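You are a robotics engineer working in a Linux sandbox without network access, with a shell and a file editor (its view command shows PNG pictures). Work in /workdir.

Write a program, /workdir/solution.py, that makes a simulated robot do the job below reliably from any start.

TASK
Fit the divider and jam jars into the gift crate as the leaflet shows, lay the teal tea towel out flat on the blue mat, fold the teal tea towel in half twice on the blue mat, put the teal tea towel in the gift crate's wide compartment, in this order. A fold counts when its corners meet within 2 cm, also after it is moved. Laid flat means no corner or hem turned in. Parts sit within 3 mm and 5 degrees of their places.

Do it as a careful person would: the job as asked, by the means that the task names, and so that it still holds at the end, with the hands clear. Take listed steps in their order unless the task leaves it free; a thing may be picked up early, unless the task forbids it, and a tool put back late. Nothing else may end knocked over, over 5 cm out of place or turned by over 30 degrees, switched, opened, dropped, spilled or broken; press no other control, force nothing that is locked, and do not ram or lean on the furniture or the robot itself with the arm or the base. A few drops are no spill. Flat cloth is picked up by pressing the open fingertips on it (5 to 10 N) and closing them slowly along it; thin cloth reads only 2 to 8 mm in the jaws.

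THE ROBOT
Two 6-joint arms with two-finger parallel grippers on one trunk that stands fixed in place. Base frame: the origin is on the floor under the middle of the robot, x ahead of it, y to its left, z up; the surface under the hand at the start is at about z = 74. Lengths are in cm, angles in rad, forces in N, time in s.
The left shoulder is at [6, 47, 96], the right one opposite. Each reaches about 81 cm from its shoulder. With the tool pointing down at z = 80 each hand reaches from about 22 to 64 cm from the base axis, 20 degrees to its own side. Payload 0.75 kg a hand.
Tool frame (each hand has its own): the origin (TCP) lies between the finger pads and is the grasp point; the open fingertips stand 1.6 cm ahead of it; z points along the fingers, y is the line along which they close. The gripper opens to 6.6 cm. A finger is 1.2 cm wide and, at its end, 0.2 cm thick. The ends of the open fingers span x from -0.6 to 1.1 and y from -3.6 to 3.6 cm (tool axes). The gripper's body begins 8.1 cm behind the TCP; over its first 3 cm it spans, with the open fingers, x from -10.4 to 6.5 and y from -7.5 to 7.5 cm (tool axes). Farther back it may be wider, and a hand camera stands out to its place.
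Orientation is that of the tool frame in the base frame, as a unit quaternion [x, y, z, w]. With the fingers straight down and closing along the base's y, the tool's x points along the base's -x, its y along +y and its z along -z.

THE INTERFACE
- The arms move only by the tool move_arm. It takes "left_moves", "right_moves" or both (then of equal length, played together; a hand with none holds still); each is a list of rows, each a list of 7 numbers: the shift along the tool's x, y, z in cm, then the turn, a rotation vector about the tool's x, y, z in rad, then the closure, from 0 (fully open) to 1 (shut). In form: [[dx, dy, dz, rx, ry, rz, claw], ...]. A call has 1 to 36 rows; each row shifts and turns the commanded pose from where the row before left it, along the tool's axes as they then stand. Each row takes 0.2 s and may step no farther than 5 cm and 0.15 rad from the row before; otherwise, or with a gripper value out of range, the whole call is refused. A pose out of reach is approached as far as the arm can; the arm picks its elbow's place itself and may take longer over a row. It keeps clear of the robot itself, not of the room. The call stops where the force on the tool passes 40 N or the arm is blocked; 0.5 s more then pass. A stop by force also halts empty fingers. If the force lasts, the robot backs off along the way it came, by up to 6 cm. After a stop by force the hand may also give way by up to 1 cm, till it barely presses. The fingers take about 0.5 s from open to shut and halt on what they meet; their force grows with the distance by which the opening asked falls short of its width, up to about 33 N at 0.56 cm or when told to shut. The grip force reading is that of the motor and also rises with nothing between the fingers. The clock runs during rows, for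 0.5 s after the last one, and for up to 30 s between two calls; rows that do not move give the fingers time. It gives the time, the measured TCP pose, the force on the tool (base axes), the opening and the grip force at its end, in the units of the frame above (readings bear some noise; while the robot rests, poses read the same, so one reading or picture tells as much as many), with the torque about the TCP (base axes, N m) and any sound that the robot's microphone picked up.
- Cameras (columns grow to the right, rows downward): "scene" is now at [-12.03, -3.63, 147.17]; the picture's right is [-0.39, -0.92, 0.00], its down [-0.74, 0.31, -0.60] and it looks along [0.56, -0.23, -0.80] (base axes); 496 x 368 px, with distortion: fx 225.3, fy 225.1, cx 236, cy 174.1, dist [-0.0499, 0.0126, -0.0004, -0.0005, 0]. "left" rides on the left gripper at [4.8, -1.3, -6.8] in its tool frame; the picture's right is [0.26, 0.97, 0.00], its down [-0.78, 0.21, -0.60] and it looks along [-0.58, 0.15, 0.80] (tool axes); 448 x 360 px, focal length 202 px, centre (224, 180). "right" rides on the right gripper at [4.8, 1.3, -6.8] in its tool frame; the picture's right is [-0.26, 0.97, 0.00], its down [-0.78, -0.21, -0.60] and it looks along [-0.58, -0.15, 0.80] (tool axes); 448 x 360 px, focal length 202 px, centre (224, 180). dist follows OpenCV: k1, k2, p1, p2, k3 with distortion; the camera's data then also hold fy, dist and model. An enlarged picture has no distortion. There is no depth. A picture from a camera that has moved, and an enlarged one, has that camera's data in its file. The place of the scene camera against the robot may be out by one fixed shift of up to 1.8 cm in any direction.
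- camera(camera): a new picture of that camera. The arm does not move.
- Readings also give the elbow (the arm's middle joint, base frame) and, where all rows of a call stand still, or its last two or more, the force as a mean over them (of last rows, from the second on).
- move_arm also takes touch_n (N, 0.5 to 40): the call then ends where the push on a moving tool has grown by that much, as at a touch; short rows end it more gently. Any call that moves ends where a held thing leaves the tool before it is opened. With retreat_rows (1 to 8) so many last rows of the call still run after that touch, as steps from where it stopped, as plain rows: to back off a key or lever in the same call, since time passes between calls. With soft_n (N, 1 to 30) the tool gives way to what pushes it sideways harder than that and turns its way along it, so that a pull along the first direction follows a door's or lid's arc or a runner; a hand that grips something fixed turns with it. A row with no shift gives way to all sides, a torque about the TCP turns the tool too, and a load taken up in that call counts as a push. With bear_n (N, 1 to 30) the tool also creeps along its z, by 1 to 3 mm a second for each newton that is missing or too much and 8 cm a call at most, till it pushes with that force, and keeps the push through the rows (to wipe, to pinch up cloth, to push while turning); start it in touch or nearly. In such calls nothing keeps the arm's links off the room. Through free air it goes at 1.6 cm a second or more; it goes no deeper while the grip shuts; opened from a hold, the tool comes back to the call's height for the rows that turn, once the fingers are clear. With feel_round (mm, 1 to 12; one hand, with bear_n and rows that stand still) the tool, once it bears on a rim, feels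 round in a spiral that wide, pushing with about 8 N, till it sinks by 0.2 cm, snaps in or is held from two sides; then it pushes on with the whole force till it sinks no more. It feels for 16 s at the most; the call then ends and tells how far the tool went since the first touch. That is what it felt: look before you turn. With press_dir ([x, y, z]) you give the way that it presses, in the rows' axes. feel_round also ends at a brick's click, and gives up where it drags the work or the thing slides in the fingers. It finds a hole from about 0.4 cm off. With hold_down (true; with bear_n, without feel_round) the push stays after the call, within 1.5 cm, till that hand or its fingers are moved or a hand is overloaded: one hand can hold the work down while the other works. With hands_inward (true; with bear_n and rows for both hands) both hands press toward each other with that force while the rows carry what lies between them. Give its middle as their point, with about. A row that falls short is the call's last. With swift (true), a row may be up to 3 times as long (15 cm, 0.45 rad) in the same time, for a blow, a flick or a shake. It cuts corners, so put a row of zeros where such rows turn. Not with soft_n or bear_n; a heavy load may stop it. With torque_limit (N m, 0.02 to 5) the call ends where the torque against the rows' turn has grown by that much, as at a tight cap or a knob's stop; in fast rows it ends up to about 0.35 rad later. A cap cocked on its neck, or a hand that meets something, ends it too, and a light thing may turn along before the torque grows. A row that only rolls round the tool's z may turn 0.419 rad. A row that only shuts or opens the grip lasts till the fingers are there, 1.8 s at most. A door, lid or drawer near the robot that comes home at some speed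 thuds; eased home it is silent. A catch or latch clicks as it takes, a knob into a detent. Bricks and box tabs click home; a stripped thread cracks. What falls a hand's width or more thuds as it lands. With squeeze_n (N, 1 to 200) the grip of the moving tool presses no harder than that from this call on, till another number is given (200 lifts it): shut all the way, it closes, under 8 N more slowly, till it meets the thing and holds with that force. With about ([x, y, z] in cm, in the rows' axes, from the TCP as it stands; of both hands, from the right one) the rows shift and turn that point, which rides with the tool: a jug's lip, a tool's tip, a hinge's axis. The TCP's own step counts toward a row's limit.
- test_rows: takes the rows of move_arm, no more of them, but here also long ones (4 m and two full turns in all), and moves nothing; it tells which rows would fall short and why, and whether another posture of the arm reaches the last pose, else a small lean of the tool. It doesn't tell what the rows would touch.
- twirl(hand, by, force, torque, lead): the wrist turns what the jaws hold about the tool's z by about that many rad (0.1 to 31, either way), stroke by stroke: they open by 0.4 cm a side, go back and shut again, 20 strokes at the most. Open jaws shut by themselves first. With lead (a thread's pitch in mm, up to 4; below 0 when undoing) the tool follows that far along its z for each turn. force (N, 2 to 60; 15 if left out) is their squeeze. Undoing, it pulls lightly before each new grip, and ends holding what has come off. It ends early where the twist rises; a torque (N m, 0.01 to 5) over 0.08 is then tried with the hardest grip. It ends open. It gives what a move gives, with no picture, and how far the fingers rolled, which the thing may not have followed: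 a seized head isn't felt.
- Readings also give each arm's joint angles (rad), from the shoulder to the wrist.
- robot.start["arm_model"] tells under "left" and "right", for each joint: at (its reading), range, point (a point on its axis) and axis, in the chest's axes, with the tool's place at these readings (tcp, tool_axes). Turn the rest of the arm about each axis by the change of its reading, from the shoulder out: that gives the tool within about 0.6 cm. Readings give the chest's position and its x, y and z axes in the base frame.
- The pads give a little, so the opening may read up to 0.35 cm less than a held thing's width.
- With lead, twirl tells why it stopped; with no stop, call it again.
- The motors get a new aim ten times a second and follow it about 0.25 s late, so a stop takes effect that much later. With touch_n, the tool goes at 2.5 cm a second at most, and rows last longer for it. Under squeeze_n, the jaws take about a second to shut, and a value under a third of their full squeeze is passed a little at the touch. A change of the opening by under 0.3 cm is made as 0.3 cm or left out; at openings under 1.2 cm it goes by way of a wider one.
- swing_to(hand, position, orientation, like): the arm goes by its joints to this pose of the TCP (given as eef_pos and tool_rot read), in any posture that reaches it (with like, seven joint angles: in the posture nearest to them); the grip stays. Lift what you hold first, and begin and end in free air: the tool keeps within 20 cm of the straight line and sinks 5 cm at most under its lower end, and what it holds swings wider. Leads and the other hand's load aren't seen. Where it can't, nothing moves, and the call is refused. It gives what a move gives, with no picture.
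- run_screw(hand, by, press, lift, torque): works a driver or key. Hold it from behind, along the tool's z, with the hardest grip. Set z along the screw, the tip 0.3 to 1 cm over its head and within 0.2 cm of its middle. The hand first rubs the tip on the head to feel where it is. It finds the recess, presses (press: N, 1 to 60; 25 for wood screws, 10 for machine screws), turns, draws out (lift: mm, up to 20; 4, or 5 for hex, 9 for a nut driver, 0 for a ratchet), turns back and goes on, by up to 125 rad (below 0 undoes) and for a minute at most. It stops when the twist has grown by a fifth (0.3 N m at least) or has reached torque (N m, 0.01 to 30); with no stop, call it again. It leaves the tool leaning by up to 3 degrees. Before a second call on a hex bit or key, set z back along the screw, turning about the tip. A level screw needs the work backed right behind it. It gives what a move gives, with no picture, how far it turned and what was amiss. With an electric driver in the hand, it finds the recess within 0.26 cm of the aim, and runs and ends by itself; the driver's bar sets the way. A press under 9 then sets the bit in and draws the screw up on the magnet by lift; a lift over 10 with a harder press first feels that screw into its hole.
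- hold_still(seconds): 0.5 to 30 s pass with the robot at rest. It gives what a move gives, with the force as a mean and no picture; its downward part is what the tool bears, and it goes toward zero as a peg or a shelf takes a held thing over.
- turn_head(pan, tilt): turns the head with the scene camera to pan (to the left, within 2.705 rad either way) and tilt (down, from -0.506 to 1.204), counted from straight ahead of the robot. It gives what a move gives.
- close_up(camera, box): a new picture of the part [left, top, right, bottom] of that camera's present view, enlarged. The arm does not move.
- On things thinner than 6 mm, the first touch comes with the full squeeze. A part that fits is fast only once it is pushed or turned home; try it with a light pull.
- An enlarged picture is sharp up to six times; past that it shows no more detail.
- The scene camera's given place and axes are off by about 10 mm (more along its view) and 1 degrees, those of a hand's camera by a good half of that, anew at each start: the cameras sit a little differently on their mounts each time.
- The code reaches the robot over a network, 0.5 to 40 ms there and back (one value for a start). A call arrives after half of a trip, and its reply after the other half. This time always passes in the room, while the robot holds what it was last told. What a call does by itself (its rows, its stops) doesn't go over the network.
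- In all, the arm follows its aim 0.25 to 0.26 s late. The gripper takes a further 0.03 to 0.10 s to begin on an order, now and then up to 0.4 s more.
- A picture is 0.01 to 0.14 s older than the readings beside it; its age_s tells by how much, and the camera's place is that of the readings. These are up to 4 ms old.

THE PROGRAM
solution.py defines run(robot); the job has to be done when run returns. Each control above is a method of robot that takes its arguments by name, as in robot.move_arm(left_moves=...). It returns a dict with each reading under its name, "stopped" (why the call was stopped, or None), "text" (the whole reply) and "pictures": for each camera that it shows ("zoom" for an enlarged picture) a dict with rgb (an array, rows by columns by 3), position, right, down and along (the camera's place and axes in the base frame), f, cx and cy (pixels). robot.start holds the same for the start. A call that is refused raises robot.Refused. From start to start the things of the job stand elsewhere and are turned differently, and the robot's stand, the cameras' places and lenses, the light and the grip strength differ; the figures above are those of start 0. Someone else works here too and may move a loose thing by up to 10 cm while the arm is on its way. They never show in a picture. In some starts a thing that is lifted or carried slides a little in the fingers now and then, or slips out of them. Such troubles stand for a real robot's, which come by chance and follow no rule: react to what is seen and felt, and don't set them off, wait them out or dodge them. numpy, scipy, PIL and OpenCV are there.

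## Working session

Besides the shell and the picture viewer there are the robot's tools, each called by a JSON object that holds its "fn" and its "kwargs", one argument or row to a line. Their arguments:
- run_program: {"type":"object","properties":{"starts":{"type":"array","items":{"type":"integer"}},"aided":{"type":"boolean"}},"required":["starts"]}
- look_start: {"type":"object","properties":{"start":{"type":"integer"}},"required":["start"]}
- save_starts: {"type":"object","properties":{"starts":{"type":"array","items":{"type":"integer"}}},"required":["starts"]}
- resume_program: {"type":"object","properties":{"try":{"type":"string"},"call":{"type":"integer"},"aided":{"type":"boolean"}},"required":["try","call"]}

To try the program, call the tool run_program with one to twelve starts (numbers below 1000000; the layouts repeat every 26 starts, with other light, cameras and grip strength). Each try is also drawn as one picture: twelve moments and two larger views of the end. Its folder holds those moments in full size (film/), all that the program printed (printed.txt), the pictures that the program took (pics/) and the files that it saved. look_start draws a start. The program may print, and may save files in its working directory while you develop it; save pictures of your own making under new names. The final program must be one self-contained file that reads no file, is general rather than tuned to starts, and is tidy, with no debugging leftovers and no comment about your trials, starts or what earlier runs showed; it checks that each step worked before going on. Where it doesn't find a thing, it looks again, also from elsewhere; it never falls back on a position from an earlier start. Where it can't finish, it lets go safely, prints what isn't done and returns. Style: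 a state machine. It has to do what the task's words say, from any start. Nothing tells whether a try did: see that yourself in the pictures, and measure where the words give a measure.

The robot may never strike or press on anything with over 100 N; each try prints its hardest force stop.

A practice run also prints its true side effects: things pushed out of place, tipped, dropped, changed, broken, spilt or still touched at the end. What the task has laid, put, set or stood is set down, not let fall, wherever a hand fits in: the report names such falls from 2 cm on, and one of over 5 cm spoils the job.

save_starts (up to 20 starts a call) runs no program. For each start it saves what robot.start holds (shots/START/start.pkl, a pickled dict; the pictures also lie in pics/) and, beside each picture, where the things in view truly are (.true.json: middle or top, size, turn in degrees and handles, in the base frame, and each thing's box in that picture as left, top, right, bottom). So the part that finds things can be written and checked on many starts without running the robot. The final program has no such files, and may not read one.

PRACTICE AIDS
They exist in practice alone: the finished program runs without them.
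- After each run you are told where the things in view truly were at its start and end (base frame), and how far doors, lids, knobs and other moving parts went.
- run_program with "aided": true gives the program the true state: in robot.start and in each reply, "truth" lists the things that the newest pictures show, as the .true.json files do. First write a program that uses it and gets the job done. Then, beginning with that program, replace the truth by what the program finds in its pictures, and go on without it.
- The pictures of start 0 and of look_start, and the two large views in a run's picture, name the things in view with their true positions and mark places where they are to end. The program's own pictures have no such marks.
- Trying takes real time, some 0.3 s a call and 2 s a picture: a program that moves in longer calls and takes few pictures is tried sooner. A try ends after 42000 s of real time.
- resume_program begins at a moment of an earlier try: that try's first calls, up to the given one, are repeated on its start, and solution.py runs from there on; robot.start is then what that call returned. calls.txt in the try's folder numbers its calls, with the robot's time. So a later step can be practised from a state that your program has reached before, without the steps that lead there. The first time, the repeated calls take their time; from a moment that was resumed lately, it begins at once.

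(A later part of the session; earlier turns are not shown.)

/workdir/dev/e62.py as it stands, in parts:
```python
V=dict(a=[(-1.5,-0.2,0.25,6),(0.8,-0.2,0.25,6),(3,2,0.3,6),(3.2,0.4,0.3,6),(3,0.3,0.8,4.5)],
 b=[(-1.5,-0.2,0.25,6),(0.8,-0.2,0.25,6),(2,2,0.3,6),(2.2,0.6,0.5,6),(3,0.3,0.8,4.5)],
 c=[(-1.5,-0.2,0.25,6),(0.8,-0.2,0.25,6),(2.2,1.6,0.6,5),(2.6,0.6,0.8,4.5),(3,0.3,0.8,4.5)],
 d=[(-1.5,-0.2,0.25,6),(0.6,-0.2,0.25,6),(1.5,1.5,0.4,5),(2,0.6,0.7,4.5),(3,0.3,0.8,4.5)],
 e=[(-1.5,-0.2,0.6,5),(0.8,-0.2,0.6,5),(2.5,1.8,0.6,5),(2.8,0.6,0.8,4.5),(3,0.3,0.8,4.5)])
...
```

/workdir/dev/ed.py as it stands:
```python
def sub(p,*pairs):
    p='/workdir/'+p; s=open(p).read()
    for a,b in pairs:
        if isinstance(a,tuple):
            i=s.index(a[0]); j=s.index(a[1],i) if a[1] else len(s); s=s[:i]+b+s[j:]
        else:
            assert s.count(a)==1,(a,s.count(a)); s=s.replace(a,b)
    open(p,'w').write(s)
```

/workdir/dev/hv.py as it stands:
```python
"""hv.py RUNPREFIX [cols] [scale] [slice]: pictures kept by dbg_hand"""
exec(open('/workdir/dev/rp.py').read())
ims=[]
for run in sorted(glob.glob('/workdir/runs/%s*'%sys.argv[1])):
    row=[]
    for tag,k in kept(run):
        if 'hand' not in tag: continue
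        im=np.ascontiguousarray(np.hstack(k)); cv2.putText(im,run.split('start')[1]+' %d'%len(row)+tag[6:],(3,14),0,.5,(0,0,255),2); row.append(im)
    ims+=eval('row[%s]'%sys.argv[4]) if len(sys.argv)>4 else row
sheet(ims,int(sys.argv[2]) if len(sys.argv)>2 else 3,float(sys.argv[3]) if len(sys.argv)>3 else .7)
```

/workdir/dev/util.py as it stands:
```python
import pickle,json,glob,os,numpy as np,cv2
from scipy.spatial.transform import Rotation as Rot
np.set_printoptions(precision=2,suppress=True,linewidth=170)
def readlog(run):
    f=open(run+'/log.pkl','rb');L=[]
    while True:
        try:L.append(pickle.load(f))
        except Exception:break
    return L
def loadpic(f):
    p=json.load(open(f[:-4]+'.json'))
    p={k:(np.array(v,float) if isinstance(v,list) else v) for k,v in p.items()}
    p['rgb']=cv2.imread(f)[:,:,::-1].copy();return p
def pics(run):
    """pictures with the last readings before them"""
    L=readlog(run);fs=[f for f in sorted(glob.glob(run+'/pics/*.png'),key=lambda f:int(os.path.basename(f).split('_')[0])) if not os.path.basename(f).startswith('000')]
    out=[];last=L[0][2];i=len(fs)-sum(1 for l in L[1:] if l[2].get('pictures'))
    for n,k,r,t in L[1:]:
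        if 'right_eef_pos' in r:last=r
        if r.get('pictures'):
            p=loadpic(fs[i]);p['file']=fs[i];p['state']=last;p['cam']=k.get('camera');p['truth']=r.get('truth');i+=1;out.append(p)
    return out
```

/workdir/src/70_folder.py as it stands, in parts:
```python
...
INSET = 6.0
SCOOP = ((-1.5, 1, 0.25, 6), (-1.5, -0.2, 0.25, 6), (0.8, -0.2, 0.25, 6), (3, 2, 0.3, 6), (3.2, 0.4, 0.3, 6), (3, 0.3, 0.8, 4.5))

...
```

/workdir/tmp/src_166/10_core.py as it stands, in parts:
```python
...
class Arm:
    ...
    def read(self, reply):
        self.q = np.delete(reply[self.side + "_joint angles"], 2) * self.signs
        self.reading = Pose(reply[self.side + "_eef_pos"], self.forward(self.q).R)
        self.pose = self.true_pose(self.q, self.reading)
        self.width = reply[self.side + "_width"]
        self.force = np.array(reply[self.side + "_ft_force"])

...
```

{"fn": "resume_program", "kwargs": {
  "try": "168_start2",
  "call": 323,
  "aided": true
}}

```text
start 2: the program ran to its end; ended at 675 s after 104 calls; force stops 0; side effects: none; picture: runs/170_start2/film.png
truly, at the start (base frame, cm): crate divider middle [50.6, -40.5, 77.0], turned -5.0 degrees; strawberry jam jar middle [62.7, -37.0, 78.0], turned -5.0 degrees; quince jam jar middle [56.6, -32.2, 78.0], turned -5.0 degrees; gooseberry jam jar middle [62.0, -45.9, 78.0], turned -5.0 degrees; rhubarb jam jar middle [55.2, -49.7, 78.0], turned -5.0 degrees; blackberry jam jar middle [55.9, -40.9, 78.0], turned -5.0 degrees; teal tea towel middle [47.5, 28.4, 75.5], its own corners [[52.0, 10.7, 74.1], [66.6, 19.8, 74.1], [28.9, 34.3, 74.1], [33.5, 22.2, 74.1]], 37% lying open; blue mat top [45.0, 3.0, 74.0], turned -90.0 degrees; gift crate's wide compartment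 top [56.7, -41.0, 74.6], turned -5.0 degrees; gift crate middle [53.1, -40.7, 76.1], turned -5.0 degrees
truly, at the end (base frame, cm): crate divider middle [45.4, -40.3, 77.0], turned -5.0 degrees; strawberry jam jar middle [40.8, -50.6, 78.0], turned -5.0 degrees; quince jam jar middle [41.3, -45.1, 78.0], turned -4.0 degrees; gooseberry jam jar middle [41.9, -39.9, 78.0], turned -4.0 degrees; rhubarb jam jar middle [42.2, -34.8, 78.0], turned -1.0 degrees; blackberry jam jar middle [42.7, -29.5, 78.0], turned -1.0 degrees; teal tea towel middle [38.4, 7.7, 74.6], its own corners [[33.7, -4.2, 74.5], [34.1, -4.6, 74.4], [33.9, -4.4, 74.3], [33.7, -4.6, 74.1]], 24% lying open; blue mat top [45.0, 3.0, 74.0], turned -90.0 degrees; gift crate's wide compartment top [56.5, -41.1, 74.6], turned -5.0 degrees; jam gift leaflet middle [82.6, -2.3, 87.3], turned -93.0 degrees; gift crate middle [52.9, -40.8, 76.1], turned -5.0 degrees
b [0.1 0.  0.1 0. ]; c [ 0.  -0.1  0.  -0.1]; d [ 0.   0.  -0.1  0. ]; e [0.  0.1 0.1 0. ]; a [ 0.   0.  -0.1 -0.1]; a2 [0.2 0.3 0.2 0.1]; a1 [0.2 0.3 0.1 0.1]; a [0.4 0.4 0.3 0.3];
```

```bash
cd /workdir && python3 dev/hv.py 170 3 0.75 1::2
```

```text
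(no output)
```

View /workdir/tmp/m.png

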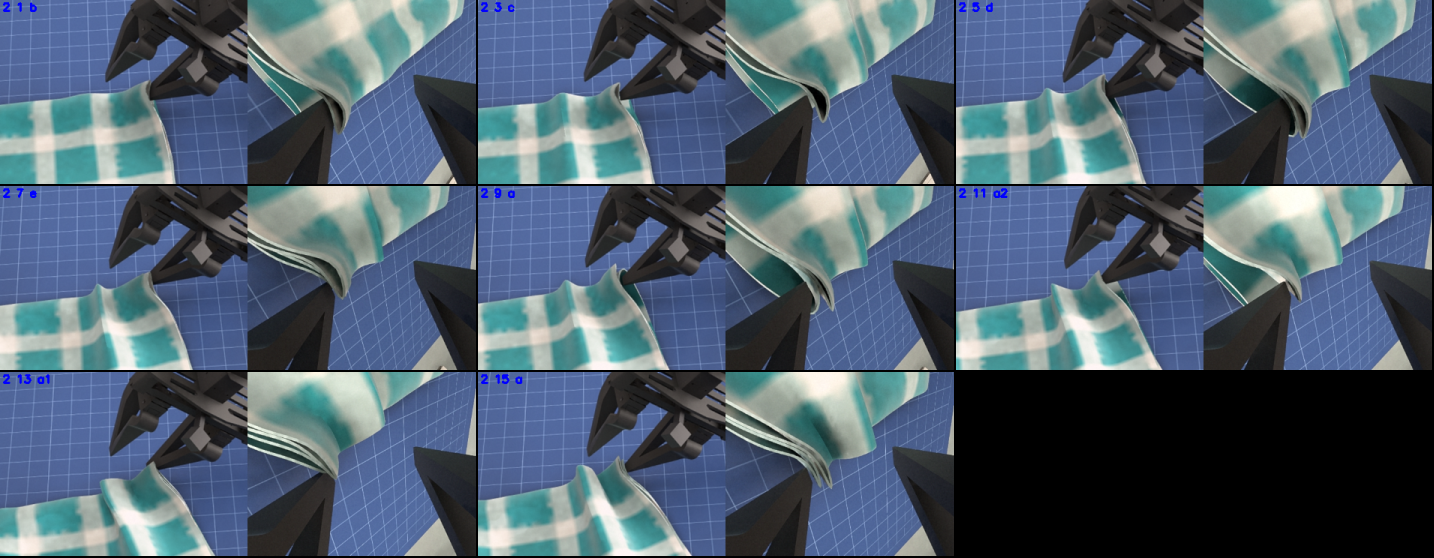

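```bash
cd /workdir && cat > tmp/more.py <<'EOF'
V['f']=[(-1.5,-0.2,0.25,6),(1,-0.2,0.25,6),(3,2,0.6,6),(3.2,0.4,0.7,5.5),(3,0.3,0.8,4.5)]
EOF
printf "168_start2 323 a\n168_start2 323 f\n168_start2 323 e\n168_start3 275 a\n168_start3 275 f\n168_start3 275 e\n" > tmp/run
```

```text
(no output)
```

{"fn": "resume_program", "kwargs": {
  "try": "168_start2",
  "call": 323,
  "aided": true
}}

```text
start 2: the program ran to its end; ended at 498 s after 13 calls; force stops 0; side effects: none; picture: runs/171_start2/film.png
truly, at the start (base frame, cm): crate divider middle [50.6, -40.5, 77.0], turned -5.0 degrees; strawberry jam jar middle [62.7, -37.0, 78.0], turned -5.0 degrees; quince jam jar middle [56.6, -32.2, 78.0], turned -5.0 degrees; gooseberry jam jar middle [62.0, -45.9, 78.0], turned -5.0 degrees; rhubarb jam jar middle [55.2, -49.7, 78.0], turned -5.0 degrees; blackberry jam jar middle [55.9, -40.9, 78.0], turned -5.0 degrees; teal tea towel middle [47.5, 28.4, 75.5], its own corners [[52.0, 10.7, 74.1], [66.6, 19.8, 74.1], [28.9, 34.3, 74.1], [33.5, 22.2, 74.1]], 37% lying open; blue mat top [45.0, 3.0, 74.0], turned -90.0 degrees; gift crate's wide compartment top [56.7, -41.0, 74.6], turned -5.0 degrees; gift crate middle [53.1, -40.7, 76.1], turned -5.0 degrees
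truly, at the end (base frame, cm): crate divider middle [45.4, -40.3, 77.0], turned -5.0 degrees; strawberry jam jar middle [40.8, -50.6, 78.0], turned -5.0 degrees; quince jam jar middle [41.3, -45.1, 78.0], turned -4.0 degrees; gooseberry jam jar middle [41.9, -39.9, 78.0], turned -4.0 degrees; rhubarb jam jar middle [42.2, -34.8, 78.0], turned -1.0 degrees; blackberry jam jar middle [42.7, -29.5, 78.0], turned -1.0 degrees; teal tea towel middle [37.7, 6.4, 74.4], its own corners [[30.6, -4.6, 74.6], [30.4, -5.1, 74.4], [30.3, -4.5, 74.2], [30.4, -4.7, 74.1]], 26% lying open; blue mat top [45.0, 3.0, 74.0], turned -90.0 degrees; gift crate's wide compartment top [56.5, -41.1, 74.6], turned -5.0 degrees; gift crate middle [52.9, -40.8, 76.1], turned -5.0 degrees; jam gift leaflet middle [82.6, -2.3, 87.3], turned -93.0 degrees
a [0.2 0.1 0.2 0.1];
```

{"fn": "resume_program", "kwargs": {
  "try": "168_start2",
  "call": 323,
  "aided": true
}}

```text
start 2: the program ran to its end; ended at 498 s after 13 calls; force stops 0; side effects: none; picture: runs/172_start2/film.png
truly, at the start (base frame, cm): crate divider middle [50.6, -40.5, 77.0], turned -5.0 degrees; strawberry jam jar middle [62.7, -37.0, 78.0], turned -5.0 degrees; quince jam jar middle [56.6, -32.2, 78.0], turned -5.0 degrees; gooseberry jam jar middle [62.0, -45.9, 78.0], turned -5.0 degrees; rhubarb jam jar middle [55.2, -49.7, 78.0], turned -5.0 degrees; blackberry jam jar middle [55.9, -40.9, 78.0], turned -5.0 degrees; teal tea towel middle [47.5, 28.4, 75.5], its own corners [[52.0, 10.7, 74.1], [66.6, 19.8, 74.1], [28.9, 34.3, 74.1], [33.5, 22.2, 74.1]], 37% lying open; blue mat top [45.0, 3.0, 74.0], turned -90.0 degrees; gift crate's wide compartment top [56.7, -41.0, 74.6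], turned -5.0 degrees; gift crate middle [53.1, -40.7, 76.1], turned -5.0 degrees
truly, at the end (base frame, cm): crate divider middle [45.4, -40.3, 77.0], turned -5.0 degrees; strawberry jam jar middle [40.8, -50.6, 78.0], turned -5.0 degrees; quince jam jar middle [41.3, -45.1, 78.0], turned -4.0 degrees; gooseberry jam jar middle [41.9, -39.9, 78.0], turned -4.0 degrees; rhubarb jam jar middle [42.2, -34.8, 78.0], turned -1.0 degrees; blackberry jam jar middle [42.7, -29.5, 78.0], turned -1.0 degrees; teal tea towel middle [37.7, 6.3, 74.4], its own corners [[30.5, -4.6, 74.6], [30.4, -5.1, 74.4], [30.3, -4.5, 74.2], [30.4, -4.7, 74.1]], 26% lying open; blue mat top [45.0, 3.0, 74.0], turned -90.0 degrees; gift crate's wide compartment top [56.5, -41.1, 74.6], turned -5.0 degrees; gift crate middle [52.9, -40.8, 76.1], turned -5.0 degrees; jam gift leaflet middle [82.6, -2.3, 87.3], turned -93.0 degrees
f [0.2 0.1 0.1 0.1];
```

{"fn": "resume_program", "kwargs": {
  "try": "168_start2",
  "call": 323,
  "aided": true
}}

```text
start 2: the program ran to its end; ended at 497 s after 13 calls; force stops 0; side effects: none; picture: runs/173_start2/film.png
truly, at the start (base frame, cm): crate divider middle [50.6, -40.5, 77.0], turned -5.0 degrees; strawberry jam jar middle [62.7, -37.0, 78.0], turned -5.0 degrees; quince jam jar middle [56.6, -32.2, 78.0], turned -5.0 degrees; gooseberry jam jar middle [62.0, -45.9, 78.0], turned -5.0 degrees; rhubarb jam jar middle [55.2, -49.7, 78.0], turned -5.0 degrees; blackberry jam jar middle [55.9, -40.9, 78.0], turned -5.0 degrees; teal tea towel middle [47.5, 28.4, 75.5], its own corners [[52.0, 10.7, 74.1], [66.6, 19.8, 74.1], [28.9, 34.3, 74.1], [33.5, 22.2, 74.1]], 37% lying open; blue mat top [45.0,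 3.0, 74.0], turned -90.0 degrees; gift crate's wide compartment top [56.7, -41.0, 74.6], turned -5.0 degrees; gift crate middle [53.1, -40.7, 76.1], turned -5.0 degrees
truly, at the end (base frame, cm): crate divider middle [45.4, -40.3, 77.0], turned -5.0 degrees; strawberry jam jar middle [40.8, -50.6, 78.0], turned -5.0 degrees; quince jam jar middle [41.3, -45.1, 78.0], turned -4.0 degrees; gooseberry jam jar middle [41.9, -39.9, 78.0], turned -4.0 degrees; rhubarb jam jar middle [42.2, -34.8, 78.0], turned -1.0 degrees; blackberry jam jar middle [42.7, -29.5, 78.0], turned -1.0 degrees; teal tea towel middle [38.2, 6.1, 74.4], its own corners [[31.3, -5.0, 74.6], [31.1, -5.5, 74.4], [31.0, -4.9, 74.2], [31.1, -5.1, 74.1]], 26% lying open; blue mat top [45.0, 3.0, 74.0], turned -90.0 degrees; gift crate's wide compartment top [56.5, -41.1, 74.6], turned -5.0 degrees; jam gift leaflet middle [82.6, -2.3, 87.3], turned -93.0 degrees; gift crate middle [52.9, -40.8, 76.1], turned -5.0 degrees
e [-0.2 -0.3 -0.3 -0.4];
```

{"fn": "resume_program", "kwargs": {
  "try": "168_start3",
  "call": 275,
  "aided": true
}}

```text
start 3: the program ran to its end; ended at 414 s after 13 calls; force stops 0; side effects: none; picture: runs/174_start3/film.png
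truly, at the start (base frame, cm): crate divider middle [41.2, -50.1, 77.0], turned 91.0 degrees; strawberry jam jar middle [36.6, -38.4, 78.0], turned 91.0 degrees; quince jam jar middle [32.4, -44.9, 78.0], turned 91.0 degrees; gooseberry jam jar middle [45.6, -38.2, 78.0], turned 91.0 degrees; rhubarb jam jar middle [50.0, -44.7, 78.0], turned 91.0 degrees; blackberry jam jar middle [41.2, -44.8, 78.0], turned 91.0 degrees; teal tea towel middle [44.6, 17.2, 75.5], its own corners [[54.7, 1.9, 74.1], [65.5, 15.2, 74.1], [25.1, 16.7, 74.1], [33.4, 6.8, 74.1]], 37% lying open; blue mat top [45.0, -7.0, 74.0], turned -90.0 degrees; gift crate middle [41.2, -47.6, 76.1], turned 91.0 degrees; jam gift leaflet middle [75.8, -32.7, 87.3], turned -92.0 degrees
truly, at the end (base frame, cm): crate divider middle [41.2, -55.5, 77.0], turned 91.0 degrees; strawberry jam jar middle [52.0, -59.1, 78.0], turned 90.0 degrees; quince jam jar middle [46.6, -59.1, 78.0], turned 90.0 degrees; gooseberry jam jar middle [41.4, -59.0, 78.0], turned 91.0 degrees; rhubarb jam jar middle [36.0, -59.0, 78.0], turned 91.0 degrees; blackberry jam jar middle [30.8, -59.2, 78.0], turned 91.0 degrees; teal tea towel middle [36.4, 5.6, 74.4], its own corners [[28.6, -4.9, 74.6], [28.8, -5.9, 74.5], [28.8, -4.8, 74.3], [28.7, -5.1, 74.1]], 27% lying open; blue mat top [45.0, -7.0, 74.0], turned -90.0 degrees; gift crate's wide compartment top [41.1, -44.4, 74.6], turned 91.0 degrees; jam gift leaflet middle [75.8, -32.7, 87.3], turned -92.0 degrees; gift crate middle [41.1, -47.9, 76.1], turned 91.0 degrees
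a [0.1 0.2 0.1 0.1];
```

{"fn": "resume_program", "kwargs": {
  "try": "168_start3",
  "call": 275,
  "aided": true
}}

```text
start 3: the program ran to its end; ended at 414 s after 13 calls; force stops 0; side effects: none; picture: runs/175_start3/film.png
truly, at the start (base frame, cm): crate divider middle [41.2, -50.1, 77.0], turned 91.0 degrees; strawberry jam jar middle [36.6, -38.4, 78.0], turned 91.0 degrees; quince jam jar middle [32.4, -44.9, 78.0], turned 91.0 degrees; gooseberry jam jar middle [45.6, -38.2, 78.0], turned 91.0 degrees; rhubarb jam jar middle [50.0, -44.7, 78.0], turned 91.0 degrees; blackberry jam jar middle [41.2, -44.8, 78.0], turned 91.0 degrees; teal tea towel middle [44.6, 17.2, 75.5], its own corners [[54.7, 1.9, 74.1], [65.5, 15.2, 74.1], [25.1, 16.7, 74.1], [33.4, 6.8, 74.1]], 37% lying open; blue mat top [45.0, -7.0, 74.0], turned -90.0 degrees; gift crate middle [41.2, -47.6, 76.1], turned 91.0 degrees; jam gift leaflet middle [75.8, -32.7, 87.3], turned -92.0 degrees
truly, at the end (base frame, cm): crate divider middle [41.2, -55.5, 77.0], turned 91.0 degrees; strawberry jam jar middle [52.0, -59.1, 78.0], turned 90.0 degrees; quince jam jar middle [46.6, -59.1, 78.0], turned 90.0 degrees; gooseberry jam jar middle [41.4, -59.0, 78.0], turned 91.0 degrees; rhubarb jam jar middle [36.0, -59.0, 78.0], turned 91.0 degrees; blackberry jam jar middle [30.8, -59.2, 78.0], turned 91.0 degrees; teal tea towel middle [36.5, 5.5, 74.3], its own corners [[28.5, -4.9, 74.6], [28.7, -6.0, 74.4], [28.6, -4.8, 74.3], [28.5, -5.1, 74.1]], 27% lying open; blue mat top [45.0, -7.0, 74.0], turned -90.0 degrees; gift crate's wide compartment top [41.1, -44.4, 74.6], turned 91.0 degrees; jam gift leaflet middle [75.8, -32.7, 87.3], turned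 -92.0 degrees; gift crate middle [41.1, -47.9, 76.1], turned 91.0 degrees
f [0.  0.1 0.1 0.1];
```

{"fn": "resume_program", "kwargs": {
  "try": "168_start3",
  "call": 275,
  "aided": true
}}

```text
start 3: the program ran to its end; ended at 414 s after 13 calls; force stops 0; side effects: none; picture: runs/176_start3/film.png
truly, at the start (base frame, cm): crate divider middle [41.2, -50.1, 77.0], turned 91.0 degrees; strawberry jam jar middle [36.6, -38.4, 78.0], turned 91.0 degrees; quince jam jar middle [32.4, -44.9, 78.0], turned 91.0 degrees; gooseberry jam jar middle [45.6, -38.2, 78.0], turned 91.0 degrees; rhubarb jam jar middle [50.0, -44.7, 78.0], turned 91.0 degrees; blackberry jam jar middle [41.2, -44.8, 78.0], turned 91.0 degrees; teal tea towel middle [44.6, 17.2, 75.5], its own corners [[54.7, 1.9, 74.1], [65.5, 15.2, 74.1], [25.1, 16.7, 74.1], [33.4, 6.8, 74.1]], 37% lying open; blue mat top [45.0, -7.0, 74.0], turned -90.0 degrees; gift crate middle [41.2, -47.6, 76.1], turned 91.0 degrees; jam gift leaflet middle [75.8, -32.7, 87.3], turned -92.0 degrees
truly, at the end (base frame, cm): crate divider middle [41.2, -55.5, 77.0], turned 91.0 degrees; strawberry jam jar middle [52.0, -59.1, 78.0], turned 90.0 degrees; quince jam jar middle [46.6, -59.1, 78.0], turned 90.0 degrees; gooseberry jam jar middle [41.4, -59.0, 78.0], turned 91.0 degrees; rhubarb jam jar middle [36.0, -59.0, 78.0], turned 91.0 degrees; blackberry jam jar middle [30.8, -59.2, 78.0], turned 91.0 degrees; teal tea towel middle [36.6, 5.8, 74.4], its own corners [[29.1, -4.9, 74.6], [29.3, -6.0, 74.4], [29.2, -4.9, 74.3], [29.2, -5.2, 74.1]], 26% lying open; blue mat top [45.0, -7.0, 74.0], turned -90.0 degrees; gift crate's wide compartment top [41.1, -44.4, 74.6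], turned 91.0 degrees; jam gift leaflet middle [75.8, -32.7, 87.3], turned -92.0 degrees; gift crate middle [41.1, -47.9, 76.1], turned 91.0 degrees
e [0.  0.1 0.  0. ];
```

```bash
cd /workdir && python3 dev/hv.py '17[1-6]' 3 0.75 1::2
```

```text
(no output)
```

View /workdir/tmp/m.png

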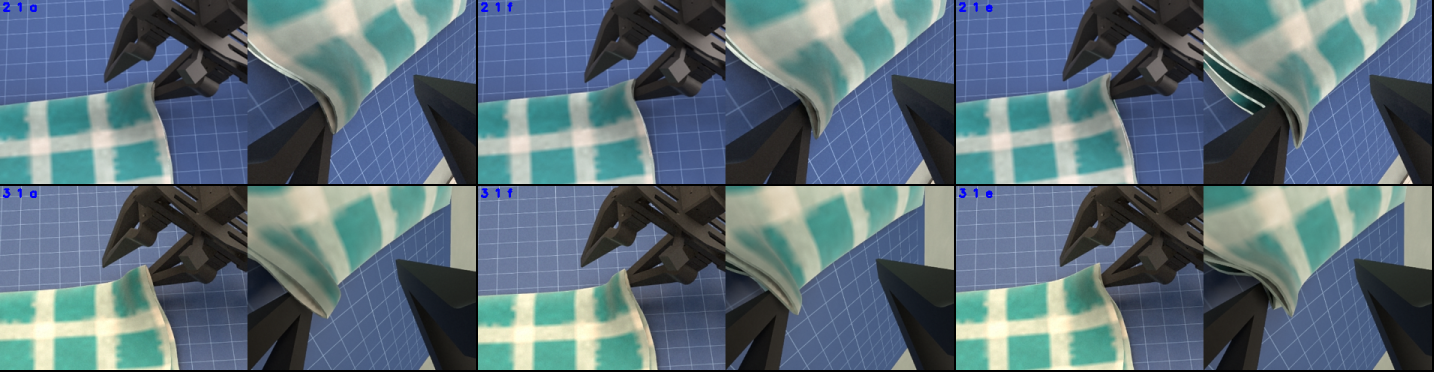

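```bash
cd /workdir && cat dev/calls.py; python3 dev/calls.py 168_start2 326 333 right; python3 dev/calls.py 171_start2 3 7 right;  python3 dev/calls.py 168_start3 281 286 right; python3 dev/calls.py 174_start3 3 7 right; python3 dev/hv.py '168_start[234]' 2 1.1 '-5:-4'
```

```text
"""calls.py RUN from to side"""
import sys; sys.path.insert(0,'/workdir/dev')
from util import readlog
import numpy as np
L=readlog('/workdir/runs/'+sys.argv[1])
for i in range(int(sys.argv[2]),min(len(L),int(sys.argv[3]))):
    n,k,r,t=L[i]
    if 'time_s' in r and 'left_width' in r:
        print(i,n[:5],{a[:6]:(len(b) if 'moves' in a else b) for a,b in k.items() if a not in('position','orientation','press_dir')},r['time_s'],*[x for s in sys.argv[4].split(',') for x in (r[s+'_eef_pos'],r[s+'_width'],r[s+'_finger_force'],r[s+'_ft_force'])],(r['stopped'] or '')[:50],r['text'].split('\n')[-1][:120] if 'head pan' not in r['text'].split('\n')[-1] else '')
327 move_ {'right_': 20} 483.0 [45.47, -4.42, 78.61] 6.02 0.1 [6.0, 3.9, 4.4]  
329 move_ {'right_': 2} 483.9 [45.29, -3.95, 77.47] 6.02 0.0 [2.8, 2.5, 4.4]  
330 move_ {'right_': 31} 491.4 [45.73, -1.69, 77.65] 4.61 0.0 [15.1, 10.8, -7.7]  
4 move_ {'right_': 19} 482.6 [45.13, -4.43, 78.87] 6.02 0.1 [4.0, 4.1, 3.9]  
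5 move_ {'right_': 2} 483.5 [45.41, -4.27, 77.41] 6.02 0.2 [4.4, 2.5, 5.0]  
6 move_ {'right_': 30} 490.5 [45.74, -1.8, 77.28] 4.4 0.0 [14.0, 11.0, -9.2]  
281 move_ {'right_': 7} 398.4 [29.87, -57.87, 105.66] 6.61 0.0 [-9.2, 5.1, -8.3]  
282 move_ {'right_': 19} 403.0 [43.37, -5.13, 78.62] 5.99 0.0 [4.4, 3.1, 4.7]  
284 move_ {'right_': 2} 404.0 [43.73, -5.11, 77.13] 5.99 0.0 [-11.6, -10.7, 4.0]  
285 move_ {'right_': 31} 410.7 [43.44, -2.07, 77.07] 4.46 0.0 [12.2, 11.7, -9.4]  
4 move_ {'right_': 19} 399.1 [43.34, -5.2, 78.04] 5.96 0.1 [-2.4, -1.0, 4.2]  
5 move_ {'right_': 2} 400.0 [43.8, -5.0, 77.08] 5.96 0.0 [3.4, 4.3, 4.1]  
6 move_ {'right_': 30} 407.1 [43.39, -1.94, 76.92] 4.45 0.0 [12.9, 10.7, -10.9]  
```

View /workdir/tmp/m.png

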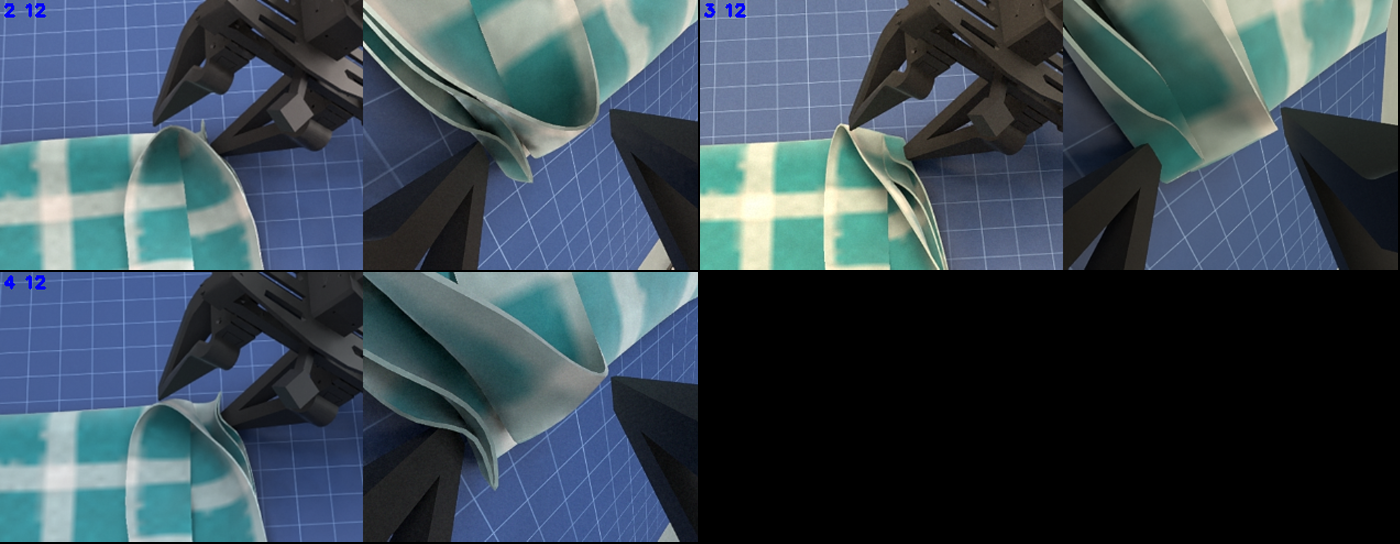

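```bash
cd /workdir && python3 - <<'EOF'
exec(open('/workdir/dev/ed.py').read())
sub('src/70_folder.py',("(0.8, -0.2, 0.25, 6), (3, 2, 0.3, 6), (3.2, 0.4, 0.3, 6),","(1, -0.2, 0.25, 6), (3, 2, 0.6, 6), (3.2, 0.4, 0.7, 5.5),"))
EOF
for s in 1 5; do echo == $s; sed -n '/STATE first_fold/,/STATE put_away/p' runs/168_start$s/dbg.txt | grep -E 'pinch|behind|^T |edges|crept' | sed -E 's/np.float64//g; s/, 74\.[0-2]\]/]/g; s/, /,/g; s/box \[\[[^ ]*\]\] //; s/top .* open [0-9.]+ //; s/gaps.*//' | tail -n +5| cut -c1-150; done; for s in 0 2 3 4 6 7 11 12; do sed -n '/STATE second_fold/,/STATE put_away/p' runs/168_start$s/dbg.txt | grep -E 'lifted' | sed -E 's/np.float64//g; s/, 74\.[0-2]\]/]/g; s/, /,/g; s/top .* open [0-9.]+ //'; done;  python3 dev/hv.py '168_start[15]' 2 1.0 '-3:'
```

```text
== 1
T 375 see w 2.53 2.55 [[29.9,18.6],[29.8,18.5],[29.5,-27.3,74.3],[29.6,-27.1]] 
  edges [16.9 16.9] [46.  45.7] 0.3
pinch left 0.74 [-0.41  0.16  0.35] lean 0.07
  behind 0.00
T 384 lifted w 0.28 2.55 [[30.0,10.9,81.3],[30.0,10.7,82.2],[29.5,-26.8,74.3],[29.6,-26.5]] 
T 388 dragged w 0.21 2.55 [[29.7,35.5],[30.6,40.0,76.1],[28.1,-5.4,74.3],[28.2,-5.2]] 
T 390 rolled w 0.21 2.55 [[25.1,18.6],[28.6,-2.2,78.5],[28.1,-5.4,74.3],[28.2,-5.1]] 
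  crept [0. 0.] [28.35 -5.18]
T 392 rolled w 0.2 2.55 [[25.5,16.5],[28.4,-3.7,78.6],[28.2,-5.5,74.3],[28.3,-5.2]] 
  crept [-0.  -0.1] [28.34 -5.28]
T 394 down w 0.23 2.55 [[25.5,16.5],[28.4,-4.7,75.6],[28.2,-5.5,74.3],[28.3,-5.3]] 
T 401 see w 2.52 2.55 [[25.0,13.8],[28.1,-7.7,74.4],[28.1,-6.0,74.3],[28.2,-5.8]] 
  edges [16.3 17.5] [21.4 26. ] 3.3
== 5
T 260 see w 2.48 2.45 [[29.7,18.2],[29.9,18.3],[29.8,-27.0,74.3],[29.7,-27.2]] 
  edges [16.8 16.8] [45.5 45.3] 0.4
pinch left 0.65 [0.23 0.28 0.6 ] lean 0.07
  behind 0.00
T 269 lifted w 0.32 2.45 [[31.3,14.0,80.5],[32.7,13.3,81.4],[29.5,-25.3,74.3],[29.5,-25.9]] 
T 273 dragged w 0.32 2.45 [[31.8,40.9],[32.6,40.8,76.0],[26.5,-2.8,74.3],[26.5,-3.5]] 
T 275 rolled w 0.32 2.45 [[28.2,1.0,79.8],[30.0,3.6,79.9],[26.5,-2.9],[26.5,-3.6]] 
  crept [-0.02 -0.2 ] [26.41 -3.5 ]
T 277 rolled w 0.32 2.45 [[28.0,-0.5,79.9],[29.8,2.2,79.9],[26.5,-2.9,74.3],[26.6,-3.6]] 
  crept [0. 0.] [26.41 -3.5 ]
T 279 down w 0.32 2.45 [[28.1,-1.5,76.4],[29.9,0.9,77.3],[26.7,-3.1,74.3],[26.7,-3.8]] 
T 286 see w 2.45 2.45 [[27.8,-2.1,76.4],[27.8,-5.9,77.6],[26.5,-3.0],[26.6,-3.7]] 
  edges [15.6 15.8] [20.4 23.6] 2.1
T 250 lifted w 0.25 2.52 [[29.7,10.7,80.8],[29.9,10.5,81.5],[30.1,-26.4,74.3],[30.0,-26.8]] gaps [0.8,0.5]
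T 306 lifted w 0.24 2.52 [[30.5,20.4,80.8],[30.3,20.0,81.2],[30.2,-20.0],[30.3,-20.1]] gaps [0.6,0.2]
T 258 lifted w 0.25 2.47 [[29.5,9.6,80.7],[29.8,9.8,82.4],[29.8,-26.8,74.3],[29.7,-27.1]] gaps [1.7,0.4]
T 294 lifted w 0.23 2.54 [[29.3,10.9,81.0],[29.5,10.9,82.4],[29.2,-26.7,74.3],[29.1,-27.0]] gaps [1.4,0.4]
T 269 lifted w 0.23 2.51 [[30.5,9.9,81.0],[30.6,9.7,82.3],[30.2,-26.8,74.3],[30.0,-26.9]] gaps [1.3,0.3]
T 319 lifted w 0.28 2.5 [[29.7,16.7,80.8],[29.5,16.3,81.7],[29.8,-19.6,74.4],[30.0,-19.8]] gaps [1.0,0.4]
T 308 lifted w 0.25 2.5 [[30.6,11.1,81.2],[30.6,10.8,82.3],[30.2,-26.5,74.3],[30.0,-26.8]] gaps [1.1,0.4]
T 266 lifted w 0.28 2.52 [[30.1,10.1,81.1],[30.4,10.4,82.2],[30.3,-27.3,74.3],[29.8,-27.0]] gaps [1.2,0.6]
```

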